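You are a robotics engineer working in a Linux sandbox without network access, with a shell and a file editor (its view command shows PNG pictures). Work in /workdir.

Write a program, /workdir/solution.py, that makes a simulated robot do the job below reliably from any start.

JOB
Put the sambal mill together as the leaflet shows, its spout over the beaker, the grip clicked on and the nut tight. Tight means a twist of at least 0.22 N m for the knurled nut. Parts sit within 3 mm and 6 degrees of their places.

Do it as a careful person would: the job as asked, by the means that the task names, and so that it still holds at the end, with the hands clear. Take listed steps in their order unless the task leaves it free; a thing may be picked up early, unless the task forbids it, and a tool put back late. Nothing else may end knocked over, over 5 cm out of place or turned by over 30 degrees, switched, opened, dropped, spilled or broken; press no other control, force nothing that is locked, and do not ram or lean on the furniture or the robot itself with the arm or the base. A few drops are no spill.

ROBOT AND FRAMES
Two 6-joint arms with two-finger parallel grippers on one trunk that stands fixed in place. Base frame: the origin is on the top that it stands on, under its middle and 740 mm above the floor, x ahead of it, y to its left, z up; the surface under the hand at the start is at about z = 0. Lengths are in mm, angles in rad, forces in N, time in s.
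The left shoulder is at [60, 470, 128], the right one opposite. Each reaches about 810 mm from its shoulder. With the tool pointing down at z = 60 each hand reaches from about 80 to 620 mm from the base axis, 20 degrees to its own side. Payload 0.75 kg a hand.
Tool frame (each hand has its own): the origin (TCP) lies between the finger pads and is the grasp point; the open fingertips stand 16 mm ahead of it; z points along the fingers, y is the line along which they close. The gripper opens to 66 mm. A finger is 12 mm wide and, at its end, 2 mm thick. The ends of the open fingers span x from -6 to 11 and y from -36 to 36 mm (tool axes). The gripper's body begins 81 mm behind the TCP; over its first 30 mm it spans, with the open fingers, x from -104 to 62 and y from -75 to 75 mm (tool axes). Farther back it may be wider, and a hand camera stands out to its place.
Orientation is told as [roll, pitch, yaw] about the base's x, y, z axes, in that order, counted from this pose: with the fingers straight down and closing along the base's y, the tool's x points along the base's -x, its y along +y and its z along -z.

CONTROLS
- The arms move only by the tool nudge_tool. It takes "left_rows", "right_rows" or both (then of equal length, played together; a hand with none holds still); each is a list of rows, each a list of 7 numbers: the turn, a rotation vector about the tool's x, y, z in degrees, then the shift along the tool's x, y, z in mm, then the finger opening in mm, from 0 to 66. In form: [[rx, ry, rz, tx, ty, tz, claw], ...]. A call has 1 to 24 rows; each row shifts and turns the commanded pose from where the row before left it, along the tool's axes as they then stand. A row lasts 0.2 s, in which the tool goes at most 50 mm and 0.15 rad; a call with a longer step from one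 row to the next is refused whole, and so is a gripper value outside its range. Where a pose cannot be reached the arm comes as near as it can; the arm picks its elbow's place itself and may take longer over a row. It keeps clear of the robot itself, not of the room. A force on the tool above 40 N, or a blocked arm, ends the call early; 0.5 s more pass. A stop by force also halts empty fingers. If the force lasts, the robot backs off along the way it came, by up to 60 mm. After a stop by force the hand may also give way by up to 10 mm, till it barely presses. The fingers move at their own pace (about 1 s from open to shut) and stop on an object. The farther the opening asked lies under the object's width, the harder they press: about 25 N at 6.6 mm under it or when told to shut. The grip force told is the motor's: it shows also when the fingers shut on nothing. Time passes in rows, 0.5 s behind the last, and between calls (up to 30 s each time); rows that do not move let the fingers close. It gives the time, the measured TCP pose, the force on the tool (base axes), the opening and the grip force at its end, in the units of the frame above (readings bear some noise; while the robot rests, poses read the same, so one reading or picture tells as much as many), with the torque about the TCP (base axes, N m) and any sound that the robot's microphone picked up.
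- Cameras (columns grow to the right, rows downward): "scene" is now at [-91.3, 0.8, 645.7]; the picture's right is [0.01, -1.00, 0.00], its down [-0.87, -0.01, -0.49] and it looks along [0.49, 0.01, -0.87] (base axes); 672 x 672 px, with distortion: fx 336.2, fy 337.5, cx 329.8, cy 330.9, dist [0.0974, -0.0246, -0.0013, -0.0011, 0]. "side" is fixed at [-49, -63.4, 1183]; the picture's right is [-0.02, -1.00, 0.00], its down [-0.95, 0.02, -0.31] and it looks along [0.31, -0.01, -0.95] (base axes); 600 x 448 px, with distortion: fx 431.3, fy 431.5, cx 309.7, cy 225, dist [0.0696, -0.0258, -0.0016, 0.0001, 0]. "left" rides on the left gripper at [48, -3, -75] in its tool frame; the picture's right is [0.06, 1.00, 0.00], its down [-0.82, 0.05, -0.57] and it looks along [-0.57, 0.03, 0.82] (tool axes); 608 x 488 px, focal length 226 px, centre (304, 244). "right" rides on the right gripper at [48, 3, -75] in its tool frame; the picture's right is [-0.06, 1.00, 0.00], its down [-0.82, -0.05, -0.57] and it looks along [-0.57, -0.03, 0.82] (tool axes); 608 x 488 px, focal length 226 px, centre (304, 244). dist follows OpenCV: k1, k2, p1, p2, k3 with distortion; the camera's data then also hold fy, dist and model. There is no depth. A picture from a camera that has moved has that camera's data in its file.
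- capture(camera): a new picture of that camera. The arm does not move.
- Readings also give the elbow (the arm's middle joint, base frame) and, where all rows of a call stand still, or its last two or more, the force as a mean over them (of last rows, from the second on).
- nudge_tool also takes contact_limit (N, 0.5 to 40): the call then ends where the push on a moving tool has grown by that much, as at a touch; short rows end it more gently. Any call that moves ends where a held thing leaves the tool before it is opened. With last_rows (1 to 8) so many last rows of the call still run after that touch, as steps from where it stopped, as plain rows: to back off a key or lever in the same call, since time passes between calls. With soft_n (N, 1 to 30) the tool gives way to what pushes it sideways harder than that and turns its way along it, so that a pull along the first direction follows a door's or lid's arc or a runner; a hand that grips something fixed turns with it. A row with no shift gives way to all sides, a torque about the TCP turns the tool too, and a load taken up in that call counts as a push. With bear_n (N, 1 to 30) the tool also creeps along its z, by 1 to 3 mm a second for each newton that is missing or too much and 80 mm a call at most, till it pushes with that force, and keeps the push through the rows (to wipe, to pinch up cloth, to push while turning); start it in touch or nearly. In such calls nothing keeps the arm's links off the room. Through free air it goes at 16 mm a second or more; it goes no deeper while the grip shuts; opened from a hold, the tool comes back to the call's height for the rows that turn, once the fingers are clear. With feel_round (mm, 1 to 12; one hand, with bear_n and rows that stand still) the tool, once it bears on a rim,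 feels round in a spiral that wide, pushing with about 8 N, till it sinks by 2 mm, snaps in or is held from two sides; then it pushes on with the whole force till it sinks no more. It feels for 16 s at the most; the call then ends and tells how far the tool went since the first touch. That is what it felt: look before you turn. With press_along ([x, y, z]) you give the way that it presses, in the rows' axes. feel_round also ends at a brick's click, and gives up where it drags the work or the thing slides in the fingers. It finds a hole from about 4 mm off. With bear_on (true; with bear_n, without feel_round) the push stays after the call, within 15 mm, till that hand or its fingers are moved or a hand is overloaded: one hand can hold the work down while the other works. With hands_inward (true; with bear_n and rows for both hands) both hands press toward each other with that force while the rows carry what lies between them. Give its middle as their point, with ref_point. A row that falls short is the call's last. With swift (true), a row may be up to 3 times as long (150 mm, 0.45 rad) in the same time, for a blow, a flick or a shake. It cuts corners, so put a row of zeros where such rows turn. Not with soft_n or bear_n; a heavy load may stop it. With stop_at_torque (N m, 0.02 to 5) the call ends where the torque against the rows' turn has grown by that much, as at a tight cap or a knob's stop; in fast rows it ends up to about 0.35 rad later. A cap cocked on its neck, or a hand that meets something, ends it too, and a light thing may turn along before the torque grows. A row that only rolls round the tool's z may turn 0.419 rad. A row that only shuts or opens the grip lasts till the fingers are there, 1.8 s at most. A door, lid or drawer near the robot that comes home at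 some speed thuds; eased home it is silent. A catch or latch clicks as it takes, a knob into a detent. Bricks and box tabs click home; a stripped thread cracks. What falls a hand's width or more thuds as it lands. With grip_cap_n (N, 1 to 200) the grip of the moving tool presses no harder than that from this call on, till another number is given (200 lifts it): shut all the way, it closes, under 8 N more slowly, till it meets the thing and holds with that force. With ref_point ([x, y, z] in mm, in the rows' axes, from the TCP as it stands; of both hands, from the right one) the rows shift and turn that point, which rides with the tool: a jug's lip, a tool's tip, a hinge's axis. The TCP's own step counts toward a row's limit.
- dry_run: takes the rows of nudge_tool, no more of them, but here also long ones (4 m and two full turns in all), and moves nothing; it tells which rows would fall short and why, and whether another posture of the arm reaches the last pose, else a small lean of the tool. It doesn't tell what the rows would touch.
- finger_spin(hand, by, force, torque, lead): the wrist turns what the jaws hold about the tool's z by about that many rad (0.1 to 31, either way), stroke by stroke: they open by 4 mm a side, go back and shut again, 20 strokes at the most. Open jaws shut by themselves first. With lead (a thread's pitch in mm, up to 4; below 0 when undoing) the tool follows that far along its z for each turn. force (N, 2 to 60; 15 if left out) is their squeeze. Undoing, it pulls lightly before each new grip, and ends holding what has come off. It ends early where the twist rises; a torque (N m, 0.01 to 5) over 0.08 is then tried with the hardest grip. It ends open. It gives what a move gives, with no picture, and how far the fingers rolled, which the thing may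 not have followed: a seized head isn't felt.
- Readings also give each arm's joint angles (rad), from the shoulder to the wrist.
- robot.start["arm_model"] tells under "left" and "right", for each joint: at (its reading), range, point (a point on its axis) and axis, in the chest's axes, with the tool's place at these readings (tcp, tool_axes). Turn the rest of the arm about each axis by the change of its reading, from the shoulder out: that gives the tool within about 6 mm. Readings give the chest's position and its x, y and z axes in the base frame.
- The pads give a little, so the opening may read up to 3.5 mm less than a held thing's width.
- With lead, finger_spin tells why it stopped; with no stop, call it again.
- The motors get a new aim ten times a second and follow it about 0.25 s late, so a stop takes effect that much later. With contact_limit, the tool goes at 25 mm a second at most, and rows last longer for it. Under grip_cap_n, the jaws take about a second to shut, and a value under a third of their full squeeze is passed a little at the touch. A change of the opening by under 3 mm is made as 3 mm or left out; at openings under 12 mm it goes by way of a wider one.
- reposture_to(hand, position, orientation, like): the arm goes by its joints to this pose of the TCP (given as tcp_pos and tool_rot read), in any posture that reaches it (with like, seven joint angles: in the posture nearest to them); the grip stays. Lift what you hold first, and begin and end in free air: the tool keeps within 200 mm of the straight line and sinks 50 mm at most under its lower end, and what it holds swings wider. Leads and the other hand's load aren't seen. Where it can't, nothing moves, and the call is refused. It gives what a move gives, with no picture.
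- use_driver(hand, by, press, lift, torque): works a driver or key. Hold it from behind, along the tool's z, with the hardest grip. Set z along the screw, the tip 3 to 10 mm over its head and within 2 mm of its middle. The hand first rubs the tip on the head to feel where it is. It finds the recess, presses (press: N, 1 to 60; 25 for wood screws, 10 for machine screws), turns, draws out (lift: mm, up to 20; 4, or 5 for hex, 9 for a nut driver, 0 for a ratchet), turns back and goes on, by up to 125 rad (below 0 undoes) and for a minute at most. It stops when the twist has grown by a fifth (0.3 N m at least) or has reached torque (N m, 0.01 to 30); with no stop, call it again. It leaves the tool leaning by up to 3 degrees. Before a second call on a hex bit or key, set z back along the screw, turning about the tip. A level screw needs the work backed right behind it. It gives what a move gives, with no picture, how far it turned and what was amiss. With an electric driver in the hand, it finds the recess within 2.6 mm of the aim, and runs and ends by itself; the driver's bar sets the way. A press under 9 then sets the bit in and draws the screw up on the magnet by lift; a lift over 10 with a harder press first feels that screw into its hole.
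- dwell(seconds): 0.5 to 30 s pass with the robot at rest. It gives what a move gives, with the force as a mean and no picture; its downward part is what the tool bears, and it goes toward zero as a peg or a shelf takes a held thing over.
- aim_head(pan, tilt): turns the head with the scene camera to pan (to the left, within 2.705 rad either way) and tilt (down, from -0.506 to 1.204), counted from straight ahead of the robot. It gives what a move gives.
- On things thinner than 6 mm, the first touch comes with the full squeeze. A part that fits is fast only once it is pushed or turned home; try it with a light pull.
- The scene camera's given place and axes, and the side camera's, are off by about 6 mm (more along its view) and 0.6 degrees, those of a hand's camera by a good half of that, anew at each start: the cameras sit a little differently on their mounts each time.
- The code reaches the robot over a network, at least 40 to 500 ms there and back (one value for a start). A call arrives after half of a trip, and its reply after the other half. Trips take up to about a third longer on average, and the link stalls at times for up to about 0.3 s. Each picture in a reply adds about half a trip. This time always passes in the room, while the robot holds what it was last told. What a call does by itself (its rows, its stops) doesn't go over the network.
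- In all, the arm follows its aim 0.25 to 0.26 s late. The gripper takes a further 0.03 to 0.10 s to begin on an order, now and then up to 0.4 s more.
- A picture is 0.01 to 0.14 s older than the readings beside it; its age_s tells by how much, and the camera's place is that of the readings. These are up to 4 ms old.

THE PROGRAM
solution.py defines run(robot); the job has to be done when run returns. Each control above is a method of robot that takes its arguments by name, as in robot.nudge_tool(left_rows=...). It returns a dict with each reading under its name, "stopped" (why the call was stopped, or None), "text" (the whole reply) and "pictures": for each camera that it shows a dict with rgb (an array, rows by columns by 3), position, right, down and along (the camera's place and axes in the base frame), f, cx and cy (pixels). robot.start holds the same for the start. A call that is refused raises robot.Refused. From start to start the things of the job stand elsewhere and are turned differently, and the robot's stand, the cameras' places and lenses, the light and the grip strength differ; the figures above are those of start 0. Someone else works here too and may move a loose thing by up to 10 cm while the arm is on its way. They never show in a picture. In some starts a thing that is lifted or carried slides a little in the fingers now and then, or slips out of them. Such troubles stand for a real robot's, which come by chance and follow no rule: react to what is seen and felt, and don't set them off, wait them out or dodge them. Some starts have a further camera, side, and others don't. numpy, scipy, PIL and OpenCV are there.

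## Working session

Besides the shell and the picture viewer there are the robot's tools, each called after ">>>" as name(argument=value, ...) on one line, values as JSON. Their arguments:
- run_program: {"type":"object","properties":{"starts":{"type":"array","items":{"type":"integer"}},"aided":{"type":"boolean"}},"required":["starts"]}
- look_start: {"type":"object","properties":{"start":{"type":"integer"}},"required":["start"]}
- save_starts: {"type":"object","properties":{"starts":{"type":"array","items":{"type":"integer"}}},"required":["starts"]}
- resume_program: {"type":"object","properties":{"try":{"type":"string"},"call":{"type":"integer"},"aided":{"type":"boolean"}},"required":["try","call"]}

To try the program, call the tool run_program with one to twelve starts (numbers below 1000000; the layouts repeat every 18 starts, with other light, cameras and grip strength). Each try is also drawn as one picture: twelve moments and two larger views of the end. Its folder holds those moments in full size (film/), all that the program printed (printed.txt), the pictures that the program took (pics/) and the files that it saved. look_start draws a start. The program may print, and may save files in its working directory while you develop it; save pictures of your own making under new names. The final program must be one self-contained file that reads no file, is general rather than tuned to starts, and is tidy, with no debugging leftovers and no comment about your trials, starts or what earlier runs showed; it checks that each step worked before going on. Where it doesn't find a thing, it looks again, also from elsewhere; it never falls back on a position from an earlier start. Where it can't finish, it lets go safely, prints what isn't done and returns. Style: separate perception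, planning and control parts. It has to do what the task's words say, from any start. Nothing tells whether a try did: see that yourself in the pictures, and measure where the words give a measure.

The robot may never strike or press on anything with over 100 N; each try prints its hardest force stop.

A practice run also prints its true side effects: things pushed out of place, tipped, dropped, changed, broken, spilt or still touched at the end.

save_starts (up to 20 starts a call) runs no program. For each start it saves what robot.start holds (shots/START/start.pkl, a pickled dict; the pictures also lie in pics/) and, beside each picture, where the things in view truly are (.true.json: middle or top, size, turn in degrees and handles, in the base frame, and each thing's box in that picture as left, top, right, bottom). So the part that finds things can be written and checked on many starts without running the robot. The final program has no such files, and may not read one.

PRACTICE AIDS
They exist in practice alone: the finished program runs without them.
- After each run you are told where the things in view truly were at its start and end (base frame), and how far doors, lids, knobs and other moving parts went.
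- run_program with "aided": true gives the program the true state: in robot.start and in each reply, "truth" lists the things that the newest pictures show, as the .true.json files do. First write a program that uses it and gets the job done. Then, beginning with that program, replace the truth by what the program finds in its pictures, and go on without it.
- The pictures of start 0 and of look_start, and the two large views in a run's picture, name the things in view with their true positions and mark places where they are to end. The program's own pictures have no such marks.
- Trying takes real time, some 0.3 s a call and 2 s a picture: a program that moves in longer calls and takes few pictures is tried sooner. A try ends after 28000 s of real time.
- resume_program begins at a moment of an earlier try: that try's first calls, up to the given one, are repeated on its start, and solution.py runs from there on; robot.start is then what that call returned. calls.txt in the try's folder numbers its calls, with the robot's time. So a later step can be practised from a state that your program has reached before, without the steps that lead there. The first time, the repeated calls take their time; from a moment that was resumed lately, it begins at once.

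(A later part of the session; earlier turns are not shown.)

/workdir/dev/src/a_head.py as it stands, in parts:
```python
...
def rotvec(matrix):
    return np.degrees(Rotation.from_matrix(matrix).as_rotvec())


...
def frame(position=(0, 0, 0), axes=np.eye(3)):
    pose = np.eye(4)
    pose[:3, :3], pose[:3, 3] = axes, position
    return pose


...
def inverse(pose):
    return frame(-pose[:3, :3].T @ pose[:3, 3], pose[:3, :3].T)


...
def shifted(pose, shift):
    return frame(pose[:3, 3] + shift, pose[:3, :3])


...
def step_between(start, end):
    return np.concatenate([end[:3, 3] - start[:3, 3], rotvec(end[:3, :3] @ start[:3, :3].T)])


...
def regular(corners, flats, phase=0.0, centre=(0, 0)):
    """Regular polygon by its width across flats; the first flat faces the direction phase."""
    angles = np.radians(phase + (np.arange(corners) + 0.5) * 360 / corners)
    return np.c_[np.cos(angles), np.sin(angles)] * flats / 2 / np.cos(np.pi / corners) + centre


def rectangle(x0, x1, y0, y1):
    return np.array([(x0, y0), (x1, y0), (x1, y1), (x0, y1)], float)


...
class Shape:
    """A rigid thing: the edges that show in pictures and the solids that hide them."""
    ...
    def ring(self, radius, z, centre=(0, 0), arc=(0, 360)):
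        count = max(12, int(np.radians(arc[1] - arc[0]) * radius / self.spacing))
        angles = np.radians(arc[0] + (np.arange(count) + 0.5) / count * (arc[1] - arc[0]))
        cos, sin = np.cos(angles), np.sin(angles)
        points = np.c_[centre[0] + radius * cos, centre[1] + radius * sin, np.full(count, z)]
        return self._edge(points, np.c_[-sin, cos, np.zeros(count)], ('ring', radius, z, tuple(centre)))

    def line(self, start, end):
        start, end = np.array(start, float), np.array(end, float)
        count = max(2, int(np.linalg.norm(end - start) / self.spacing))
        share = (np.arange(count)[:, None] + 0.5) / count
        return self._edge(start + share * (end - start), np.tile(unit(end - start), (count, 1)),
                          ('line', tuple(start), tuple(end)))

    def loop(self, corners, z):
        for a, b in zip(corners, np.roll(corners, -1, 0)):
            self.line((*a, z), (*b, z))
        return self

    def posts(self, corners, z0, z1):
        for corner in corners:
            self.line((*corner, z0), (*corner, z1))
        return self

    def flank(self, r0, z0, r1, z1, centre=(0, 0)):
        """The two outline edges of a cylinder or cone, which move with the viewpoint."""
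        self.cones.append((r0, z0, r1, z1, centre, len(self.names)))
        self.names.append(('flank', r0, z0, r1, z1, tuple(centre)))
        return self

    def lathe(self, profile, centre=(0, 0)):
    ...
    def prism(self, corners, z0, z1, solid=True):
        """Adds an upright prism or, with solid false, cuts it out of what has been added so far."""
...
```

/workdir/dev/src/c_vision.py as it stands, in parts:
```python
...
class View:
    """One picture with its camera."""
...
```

View /workdir/v/a.png

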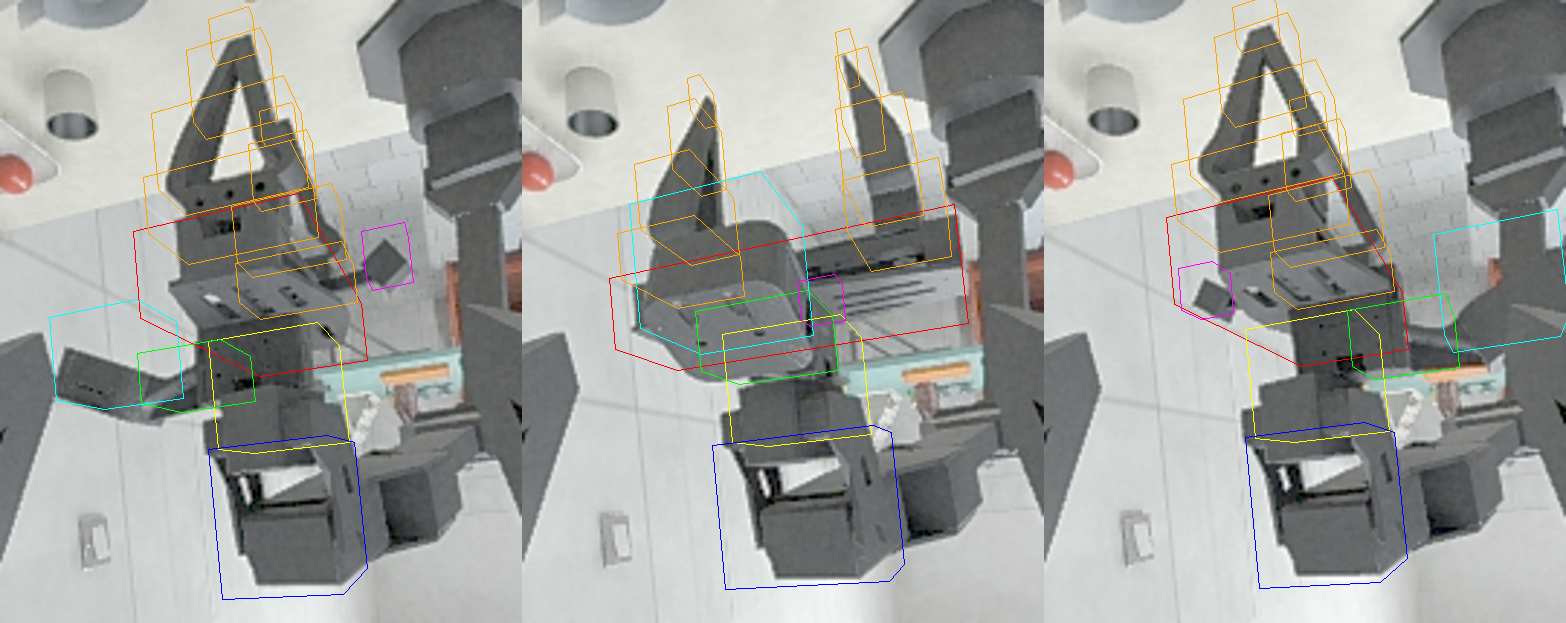

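```bash
cd /workdir; cat > dev/src/b_shapes.py <<'EOF'


# The shapes of the things. Each stands on z = 0 with its axis at the origin. The base's x runs from the beaker's
# ring to the spindle, the pan's spout points along its -x and the crank's arm along its +x.

PLATE_TOP, FLANGE_TOP, BOSS_TOP, SPINDLE_TOP, SPINDLE_RADIUS = 8.8, 69.0, 85.5, 216.0, 4.8
RING_X, CRANK_LENGTH, PIN_TOP = -92.6, 85.0, 35.0


def tube(spacing, inner, outer, z0, z1):
    shape = Shape(spacing).lathe([(inner, z0), (outer, z0), (outer, z1), (inner, z1)])
    return shape.ring(outer, z0).ring(outer, z1).ring(inner, z1).flank(outer, z0, outer, z1)


def base_shape():
    plate, boss, r = rectangle(-130.5, 54.3, -69.5, 69.5), regular(4, 20.2), SPINDLE_RADIUS
    shape = Shape(1.5).prism(plate, 0, PLATE_TOP).loop(plate, PLATE_TOP).loop(plate, 0)
    for bolt in rectangle(-115.8, 40.3, -55.5, 55.5):
        shape.ring(6.6, 13.7, bolt)
    shape.ring(27.5, 11.2, (RING_X, 0))
    shape.lathe([(0, 0), (33.7, 0), (33.7, PLATE_TOP), (21.2, 22.8), (21.2, 63.5), (34, 63.5), (34, FLANGE_TOP),
                 (r, FLANGE_TOP), (r, SPINDLE_TOP), (0, SPINDLE_TOP)])
    shape.ring(21.2, 22.8).flank(21.2, 22.8, 21.2, 63.5).ring(34, 63.5).ring(34, FLANGE_TOP)
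    shape.prism(boss, FLANGE_TOP - 1, BOSS_TOP).loop(boss, FLANGE_TOP).loop(boss, BOSS_TOP)
    shape.posts(boss, FLANGE_TOP, BOSS_TOP)
    return shape.flank(r, BOSS_TOP, r, SPINDLE_TOP).ring(r, SPINDLE_TOP).ring(r, 195.5)


def beaker_shape():
    shape = Shape(1.5).lathe([(0, 0), (26, 0), (28, 45), (26, 45), (24, 3), (0, 3)])
    return shape.ring(28, 45).ring(26, 45).ring(26, 0).ring(24, 3).flank(26, 0, 28, 45)


def pan_shape():
    hole = regular(4, 21.2)
    shape = Shape(1.5).lathe([(0, 0), (55, 0), (55, 28), (52, 28), (52, 4), (0, 4)]).prism(hole, -1, 4, False)
    shape.prism(rectangle(-80, -50, -13.8, 13.8), 0, 28).prism(rectangle(-81, -45, -11, 11), 4, 29, False)
    for radius, z in ((55, 28), (52, 28), (55, 0), (52, 4)):
        shape.ring(radius, z, arc=(-166, 166))
    for side in (-1, 1):
        for y, z in ((13.8, 28), (11, 28), (13.8, 0), (11, 4)):
            shape.line((-52, side * y, z), (-80, side * y, z))
        shape.line((-80, side * 13.8, 0), (-80, side * 13.8, 28))
    return shape.line((-80, -11, 4), (-80, 11, 4)).loop(hole, 4).flank(55, 0, 55, 28)


def stone_shape():
    hole = regular(4, 21.0)
    shape = Shape(1.2).lathe([(0, 0), (29, 0), (29, 22), (0, 22)]).prism(hole, -1, 23, False)
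    return shape.loop(hole, 22).ring(29, 22).ring(29, 0).flank(29, 0, 29, 22)


def runner_shape():
    hexagon = regular(6, 19.4, 30)
    shape = tube(1.2, 18.8, 29, 0, 21.5).lathe([(5.4, 0), (12.5, 0), (12.5, 67), (5.4, 67)])
    shape.prism(hexagon, 66, 78).loop(hexagon, 78).loop(hexagon, 67).posts(hexagon, 67, 78)
    return shape.flank(12.5, 21.5, 12.5, 67).ring(12.5, 67).ring(5.4, 80)


def hopper_shape():
    shape = Shape(1.5).lathe([(30, 0), (33, 0), (33, 6), (28, 11), (51, 35.4), (51, 46), (48, 46), (48, 36),
                              (23.6, 9.5), (23.6, 6), (30, 6)])
    shape.ring(51, 46).ring(48, 46).ring(51, 35.4).ring(48, 36).ring(23.6, 9.5).ring(33, 0).ring(33, 6)
    return shape.flank(51, 35.4, 51, 46).flank(28, 11, 51, 35.4).flank(33, 0, 33, 6)


def crank_shape():
    end = (CRANK_LENGTH, 0)
    shape = Shape(1.0).lathe([(5.3, 0), (17, 0), (17, 14), (15, 14), (15, 17), (5.3, 17)])
    shape.prism(rectangle(12, CRANK_LENGTH, -8, 8), 0, 10.2)
    shape.lathe([(0, 0), (11, 0), (11, 10.2), (4, 10.2), (4, PIN_TOP), (0, PIN_TOP)], end)
    shape.ring(17, 0).ring(17, 14).ring(15, 17).ring(5.3, 17).flank(17, 0, 17, 14)
    shape.ring(11, 0, end).ring(11, 10.2, end, (-135, 135)).flank(11, 0, 11, 10.2, end)
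    for y, z in ((-8, 0), (8, 0), (-8, 10.2), (8, 10.2)):
        shape.line((16, y, z), (CRANK_LENGTH - 8, y, z))
    return shape.flank(4, 10.2, 4, PIN_TOP - 1, end).ring(4, PIN_TOP - 1, end).ring(4, 10.2, end)


def nut_shape():
    return tube(0.8, 5.2, 16.8, 4, 15).lathe([(5.2, 0), (10, 0), (10, 5), (5.2, 5)])


def grip_shape():
    profile = [(11.5, 0), (11.5, 25), (14.8, 30), (14.8, 42), (10, 48)]
    shape = Shape(1.0).lathe([(0, 0)] + profile + [(0, 48)])
    for (r0, z0), (r1, z1) in zip(profile, profile[1:]):
        shape.flank(r0, z0, r1, z1)
    return shape.ring(11.5, 0).ring(14.8, 30).ring(14.8, 42).ring(10, 48)


SHAPES = {'base': base_shape(), 'beaker': beaker_shape(), 'pan': pan_shape(), 'stone': stone_shape(),
          'spacer': tube(0.6, 5.8, 9, 0, 10).ring(5.8, 0), 'runner': runner_shape(), 'hopper': hopper_shape(),
          'crank': crank_shape(), 'spring': tube(0.6, 6.5, 9.4, 0.8, 17.2), 'nut': nut_shape(), 'grip': grip_shape()}
EOF
cat > dev/src/f_kin.py <<'EOF'


# ======================================================================================================
# Planning: the arms' kinematics
# ======================================================================================================

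SHOULDERS = {'left': np.array([60.0, 470.0, 128.0]), 'right': np.array([60.0, -470.0, 128.0])}
JOINT_LOW = np.array([-170.0, -100.0, 6.0, -170.0, 10.0, -171.0])
JOINT_HIGH = np.array([170.0, 66.0, 172.0, 170.0, 122.0, 171.0])
UPPER_ARM, FOREARM, HAND = np.array([60.0, 0.0, 300.0]), 300.0, 200.0
TOOL_DOWN = np.diag([-1.0, 1.0, -1.0])


def about_z_then_y(first, second):
    a, b = np.radians(first), np.radians(second)
    ca, sa, cb, sb = np.cos(a), np.sin(a), np.cos(b), np.sin(b)
    return np.array([[ca * cb, -sa, ca * sb], [sa * cb, ca, sa * sb], [-sb, 0.0, cb]])


def arm_points(side, joints):
    """Elbow, wrist and tool pose at these joint angles."""
    elbow = SHOULDERS[side] + about_z_then_y(joints[0], joints[1]) @ UPPER_ARM
    forearm = about_z_then_y(joints[0], joints[1] + joints[2])
    wrist = elbow + FOREARM * forearm[:, 2]
    axes = forearm @ about_z_then_y(joints[3], joints[4]) @ about_z_then_y(joints[5], 0.0)
    return elbow, wrist, frame(wrist + HAND * axes[:, 2], axes)


def tool_pose(side, joints):
    return arm_points(side, joints)[2]


def joints_for(side, pose):
    """Joint angles for a tool pose, elbow up; a pose out of reach gives the stretched arm."""
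    wrist = pose[:3, 3] - HAND * pose[:3, 2] - SHOULDERS[side]
    upper, crook = np.linalg.norm(UPPER_ARM), np.arctan2(UPPER_ARM[0], UPPER_ARM[2])
    bend = np.arccos(np.clip((wrist @ wrist - upper ** 2 - FOREARM ** 2) / (2 * upper * FOREARM), -1, 1))
    lean = np.arctan2(np.hypot(wrist[0], wrist[1]), wrist[2]) \
        - np.arctan2(FOREARM * np.sin(bend), upper + FOREARM * np.cos(bend))
    heading = np.arctan2(wrist[1], wrist[0])
    hand = about_z_then_y(np.degrees(heading), np.degrees(lean + bend)).T @ pose[:3, :3]
    return np.degrees([heading, lean - crook, bend + crook, np.arctan2(hand[1, 2], hand[0, 2]),
                       np.arccos(np.clip(hand[2, 2], -1, 1)), np.arctan2(hand[2, 1], -hand[2, 0])])


def joint_room(joints):
    """Degrees to the nearest joint limit or to the stretched elbow; below zero the pose is not to be had."""
    return min((joints - JOINT_LOW).min(), (JOINT_HIGH - joints).min(), joints[2] - 30.0)


def hand_axes(azimuth, lean, camera_up=False):
    """Fingers that lean from straight down toward the azimuth and close level, across that direction."""
    return about_z_then_y(azimuth, -lean) @ about_z_then_y(180.0 * camera_up, 0.0) @ TOOL_DOWN
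EOF
cat > dev/src/k_arm.py <<'EOF'


# ======================================================================================================
# Control: one arm
# ======================================================================================================

class Motors:
    """Drives one arm in the terms of its own readings and makes up for the friction of its joints."""

    def __init__(self, robot, side):
        self.robot, self.side = robot, side
        self.reply = robot.start
        self.command = self.pose
        self.claw = 66.0
        self.lag_up = np.array([0.4, 0.65, 0.05, 0.5, 0.4, 0.45])
        self.lag_down = np.array([-0.4, -0.38, -0.95, -0.5, -0.1, -0.45])

    def read(self, name):
        return self.reply[f'{self.side}_{name}']

    @property
    def pose(self):
        return frame(self.read('tcp_pos'), Rotation.from_euler('xyz', self.read('tool_rot')).as_matrix() @ TOOL_DOWN)

    @property
    def joints(self):
        return joints_for(self.side, self.pose)

    @property
    def aim(self):
        return joints_for(self.side, self.command)

    @property
    def sag(self):
        return (self.lag_up + self.lag_down) / 2

    def send(self, aims, **options):
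        """Commands one row for each of these joint aims; tells whether they all ran."""
        for first in range(0, len(aims), 24):
            rows, pose = [], self.command
            for aim in aims[first:first + 24]:
                step, pose = inverse(pose) @ tool_pose(self.side, aim), tool_pose(self.side, aim)
                rows.append([float(value) for value in (*rotvec(step[:3, :3]), *step[:3, 3], self.claw)])
            self.reply = self.robot.nudge_tool(**{f'{self.side}_rows': rows}, **options)
            if self.reply['stopped'] or 'short' in self.reply['text']:
                self.command = self.pose
                return False
            self.command = pose
        return True

    def steps(self, start, end, speed=40.0):
        """Joint aims from start to end, so close that each is one row."""
        poses = [tool_pose(self.side, start + share * (end - start)) for share in np.linspace(0, 1, 9)]
        moves = np.array([step_between(a, b) for a, b in zip(poses, poses[1:])])
        count = max(np.linalg.norm(moves[:, :3], axis=1).max() * 8 / speed,
                    np.linalg.norm(moves[:, 3:], axis=1).max() * 8 / min(7.5, speed / 3),
                    np.abs(end - start).max() / 10, 1)
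        count = int(np.ceil(count))
        return [start + (end - start) * (k + 1) / count for k in range(count)]

    def lead(self, change):
        """How far the aims must run ahead of joints that are to change by this much."""
        return np.where(change > 0.012, self.lag_up, np.where(change < -0.012, self.lag_down, self.sag))

    def creep(self, target, speed=6.0):
        """One slow move to these joint angles that ends with the joints relaxed; learns from what it misses."""
        start = self.joints
        change = target - start
        aims = [aim + self.lead(change) for aim in self.steps(start, target, speed)]
        ran = self.send(self.steps(self.aim, aims[0], 30.0)[:-1] + aims + [aims[-1], aims[-1], target + self.sag])
        missed = np.clip(target - self.joints, -0.25, 0.25)
        self.lag_up += 0.7 * missed * (change > 0.012)
        self.lag_down += 0.7 * missed * (change < -0.012)
        return ran
EOF
cat > dev/rec.py <<'EOF'


import pickle
np.set_printoptions(suppress=True, precision=2, linewidth=170)
class Rec:
    """records every reply (without pixels) in log.pkl"""
    def __init__(s, robot):
        s._r = robot; s.start = robot.start; s.Refused = robot.Refused; s.log = [('start', {}, s._strip(robot.start))]
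    def _strip(s, r):
        r = dict(r); r['pictures'] = {k: {a: b for a, b in v.items() if a != 'rgb'} for k, v in r.get('pictures', {}).items()}; return r
    def __getattr__(s, n):
        f = getattr(s._r, n)
        def g(**kw):
            r = f(**kw); s.log.append((n, kw, s._strip(r))); return r
        return g
    def save(s): pickle.dump(s.log, open('log.pkl', 'wb'))
EOF
cat dev/src/*.py dev/rec.py > solution.py; cat >> solution.py <<'EOF'
def run(robot):
    robot = Rec(robot); rng = np.random.default_rng(0)
    for side, sg in (('left', 1), ('right', -1)):
        m = Motors(robot, side)
        P = frame((330, 110*sg, 270), hand_axes(-40*sg, 42, True))
        q = joints_for(side, P); print(q)
        m.send(m.steps(m.aim, joints_for(side, frame((280, 230*sg, 300), hand_axes(-30*sg, 20)))))
        m.send(m.steps(m.aim, q))
        for k in range(7):
            T = shifted(P, rng.normal(size=3)*(4 if k < 3 else 1)); out = []
            for it in range(3):
                m.creep(joints_for(side, T)); out.append(step_between(T, m.pose)[:3].round(1))
            pic = View(robot.capture(camera=side)['pictures'][side]); p0 = m.pose
            m.reply = robot.dwell(seconds=3)
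            print(*out, 'creep', step_between(p0, m.pose)[:3].round(1), 'mount', (inverse(p0) @ pic.pose)[:3, 3].round(1))
        print(m.lag_up, m.lag_down)
        m.send(m.steps(m.aim, joints_for(side, frame((280, 330*sg, 300), hand_axes(-30*sg, 20)))))
    r = robot.nudge_tool(right_rows=[[0, 0, 0, -45, 0, -20, 66]]*10); print([l for l in r['text'].split('\n') if 'short' in l or 'command' in l], r['stopped'], [k for k in r if not k.startswith(('left_', 'right_'))])
    robot.save()
EOF
```

```text
(no output)
```

>>> run_program(starts=[3])

```text
start 3: the program ran to its end; ended at 163 s after 81 calls; force stops 0; side effects: none; picture: runs/007_start3/film.png
truly, at the start (base frame, mm): steel beaker middle [301.0, 360.0, 23.0], turned 48.0 degrees; spouted catch pan middle [536.0, 218.0, 14.0], turned 89.0 degrees; grooved bed stone middle [213.0, 186.0, 11.0], turned -82.0 degrees; brass spacer middle [392.0, 317.0, 5.0], turned 153.0 degrees; runner stone middle [479.0, 80.0, 40.0], turned -8.0 degrees; mill hopper middle [454.0, -117.0, 23.0], turned 7.0 degrees; crank arm middle [262.0, -317.0, 18.0], turned 17.0 degrees; pressure spring middle [186.0, 304.0, 9.0], turned -41.0 degrees; knurled nut middle [234.0, -209.0, 8.0], turned 40.0 degrees; wooden crank grip middle [163.0, 39.0, 14.0], turned 76.0 degrees
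truly, at the end (base frame, mm): steel beaker middle [301.0, 360.0, 23.0], turned 48.0 degrees; spouted catch pan middle [536.0, 218.0, 14.0], turned 89.0 degrees; grooved bed stone middle [213.0, 186.0, 11.0], turned -82.0 degrees; brass spacer middle [392.0, 317.0, 5.0], turned 153.0 degrees; runner stone middle [479.0, 80.0, 40.0], turned -8.0 degrees; mill hopper middle [454.0, -117.0, 23.0], turned 7.0 degrees; crank arm middle [262.0, -317.0, 18.0], turned 17.0 degrees; pressure spring middle [186.0, 304.0, 9.0], turned -41.0 degrees; knurled nut middle [234.0, -209.0, 8.0], turned 40.0 degrees; wooden crank grip middle [163.0, 39.0, 14.0], turned 76.0 degrees
[-58.56  -7.29 100.07  16.67  47.96 154.65]
[-2.6  0.4 -0.8] [ 1.6  0.5 -0.2] [-0.9 -0.8  0.9] creep [0.2 0.2 0.2] mount [ 48.5  -2.9 -74.4]
[ 1.1  0.5 -0.9] [-0.4 -0.8  0.1] [ 0.4  1.  -0.8] creep [ 0.1 -0.1  0.4] mount [ 48.6  -2.9 -74.6]
[-0.3 -1.4  0.9] [ 0.4  1.4 -2.2] [1.2 0.5 2.1] creep [-0.2  0.   0. ] mount [ 48.4  -2.8 -74.4]
[0.5 1.  0.2] [ 0.6 -0.2 -0.5] [-0.2 -0.5 -0.4] creep [0.1 0.  0.3] mount [ 48.6  -2.5 -74.5]
[ 0.7 -0.8  0.9] [ 0.1 -0.1 -0.1] [ 0.3 -1.2  1.6] creep [ 0.   0.1 -0.2] mount [ 48.4  -2.8 -74.8]
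[-1.2  0.9 -1.8] [-0.2 -0.5 -0.1] [ 0.  -0.8  0.4] creep [0.1 0.2 0. ] mount [ 48.7  -2.9 -74.9]
[-0.8  0.3 -0.4] [-0.1  1.  -0.2] [ 0.3  1.  -0.4] creep [ 0.  -0.1  0.3] mount [ 48.7  -2.7 -74.8]
[ 0.13  0.74 -0.1   0.44  0.22  0.01] [-0.31 -0.33 -1.05  0.    0.04 -0.34]
[  58.56   -7.29  100.07  -16.67   47.96 -154.65]
[ 0.  -0.3 -0.1] [-0.1 -0.8 -0.4] [ 0.7 -1.5 -0.9] creep [-0.3  0.   0.4] mount [ 47.4   2.6 -74.1]
[-0.8 -1.2 -2.2] [-0.4  2.   2.3] [ 0.4 -0.4 -0.6] creep [-0.1 -0.1  0.1] mount [ 47.5   2.6 -74.3]
[-1.2 -0.3  0.8] [ 1.8 -1.9  0.6] [-2.4  1.2 -0.6] creep [1.1 0.5 0.7] mount [ 48.5   2.7 -74.7]
[-0.7  0.7 -1. ] [-0.3  1.5  1.6] [ 0.1 -0.7 -1.1] creep [0.1 0.1 0.5] mount [ 47.8   2.8 -74.1]
[-0.1 -0.7 -1. ] [ 1.2 -0.7  0.7] [ 0.3 -0.4 -0.1] creep [0.  0.1 0.6] mount [ 47.8   2.3 -74.4]
[ 1.2 -0.1  0.3] [ 1.  -0.2  0.2] [-0.5 -0.9 -1.2] creep [0.2 0.  0.6] mount [ 47.8   2.7 -74.2]
[0.5 1.2 1.6] [0.1 0.6 0.7] [-0.5 -0.9 -0.8] creep [0.1 0.2 0.7] mount [ 47.9   2.4 -74.4]
[ 0.38  0.78 -0.38  0.42  0.18  0.08] [-0.36 -0.18 -1.23 -0.12  0.04 -0.74]
['right hand out of reach, approached as far as the arm can: row 5 (row 5: the arm is stretched; short by 41.0 mm and 0.0 rad)'] None ['stopped', 'text', 'time_s', 'right hand out of reach, approached as far as the arm can', "right joints allow a turn about the tool's z of", 'chest position', 'chest axes', 'head pan, tilt', 'pictures']
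```

```bash
cd /workdir; cat $(ls -d runs/* | tail -1)/printed.txt | cut -c1-600
```

```text
[-58.56  -7.29 100.07  16.67  47.96 154.65]
[-2.6  0.4 -0.8] [ 1.6  0.5 -0.2] [-0.9 -0.8  0.9] creep [0.2 0.2 0.2] mount [ 48.5  -2.9 -74.4]
[ 1.1  0.5 -0.9] [-0.4 -0.8  0.1] [ 0.4  1.  -0.8] creep [ 0.1 -0.1  0.4] mount [ 48.6  -2.9 -74.6]
[-0.3 -1.4  0.9] [ 0.4  1.4 -2.2] [1.2 0.5 2.1] creep [-0.2  0.   0. ] mount [ 48.4  -2.8 -74.4]
[0.5 1.  0.2] [ 0.6 -0.2 -0.5] [-0.2 -0.5 -0.4] creep [0.1 0.  0.3] mount [ 48.6  -2.5 -74.5]
[ 0.7 -0.8  0.9] [ 0.1 -0.1 -0.1] [ 0.3 -1.2  1.6] creep [ 0.   0.1 -0.2] mount [ 48.4  -2.8 -74.8]
[-1.2  0.9 -1.8] [-0.2 -0.5 -0.1] [ 0.  -0.8  0.4] creep [0.1 0.2 0. ] mount [ 48.7  -2.9 -74.9]
[-0.8  0.3 -0.4] [-0.1  1.  -0.2] [ 0.3  1.  -0.4] creep [ 0.  -0.1  0.3] mount [ 48.7  -2.7 -74.8]
[ 0.13  0.74 -0.1   0.44  0.22  0.01] [-0.31 -0.33 -1.05  0.    0.04 -0.34]
[  58.56   -7.29  100.07  -16.67   47.96 -154.65]
[ 0.  -0.3 -0.1] [-0.1 -0.8 -0.4] [ 0.7 -1.5 -0.9] creep [-0.3  0.   0.4] mount [ 47.4   2.6 -74.1]
[-0.8 -1.2 -2.2] [-0.4  2.   2.3] [ 0.4 -0.4 -0.6] creep [-0.1 -0.1  0.1] mount [ 47.5   2.6 -74.3]
[-1.2 -0.3  0.8] [ 1.8 -1.9  0.6] [-2.4  1.2 -0.6] creep [1.1 0.5 0.7] mount [ 48.5   2.7 -74.7]
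[-0.7  0.7 -1. ] [-0.3  1.5  1.6] [ 0.1 -0.7 -1.1] creep [0.1 0.1 0.5] mount [ 47.8   2.8 -74.1]
[-0.1 -0.7 -1. ] [ 1.2 -0.7  0.7] [ 0.3 -0.4 -0.1] creep [0.  0.1 0.6] mount [ 47.8   2.3 -74.4]
[ 1.2 -0.1  0.3] [ 1.  -0.2  0.2] [-0.5 -0.9 -1.2] creep [0.2 0.  0.6] mount [ 47.8   2.7 -74.2]
[0.5 1.2 1.6] [0.1 0.6 0.7] [-0.5 -0.9 -0.8] creep [0.1 0.2 0.7] mount [ 47.9   2.4 -74.4]
[ 0.38  0.78 -0.38  0.42  0.18  0.08] [-0.36 -0.18 -1.23 -0.12  0.04 -0.74]
['right hand out of reach, approached as far as the arm can: row 5 (row 5: the arm is stretched; short by 41.0 mm and 0.0 rad)'] None ['stopped', 'text', 'time_s', 'right hand out of reach, approached as far as the arm can', "right joints allow a turn about the tool's z of", 'chest position', 'chest axes', 'head pan, tilt', 'pictures']
```

```bash
cd /workdir; ls; ls dev dev/src runs; wc -l dev/src/*.py
```

```text
dev
pics
runs
shots
solution.py
start0
v
dev:
camlib.py
f1.py
fr.py
g1.py
j2.py
j3.py
joint.py
k1.py
lib0.py
m1.py
rec.py
sheet.py
src
tools.py

dev/src:
a_head.py
b_shapes.py
c_vision.py
f_kin.py
k_arm.py

runs:
002_start5
003_start0
004_start0
005_start0
006_start0
007_start3
  232 dev/src/a_head.py
   93 dev/src/b_shapes.py
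  153 dev/src/c_vision.py
   53 dev/src/f_kin.py
   74 dev/src/k_arm.py
  605 total
```

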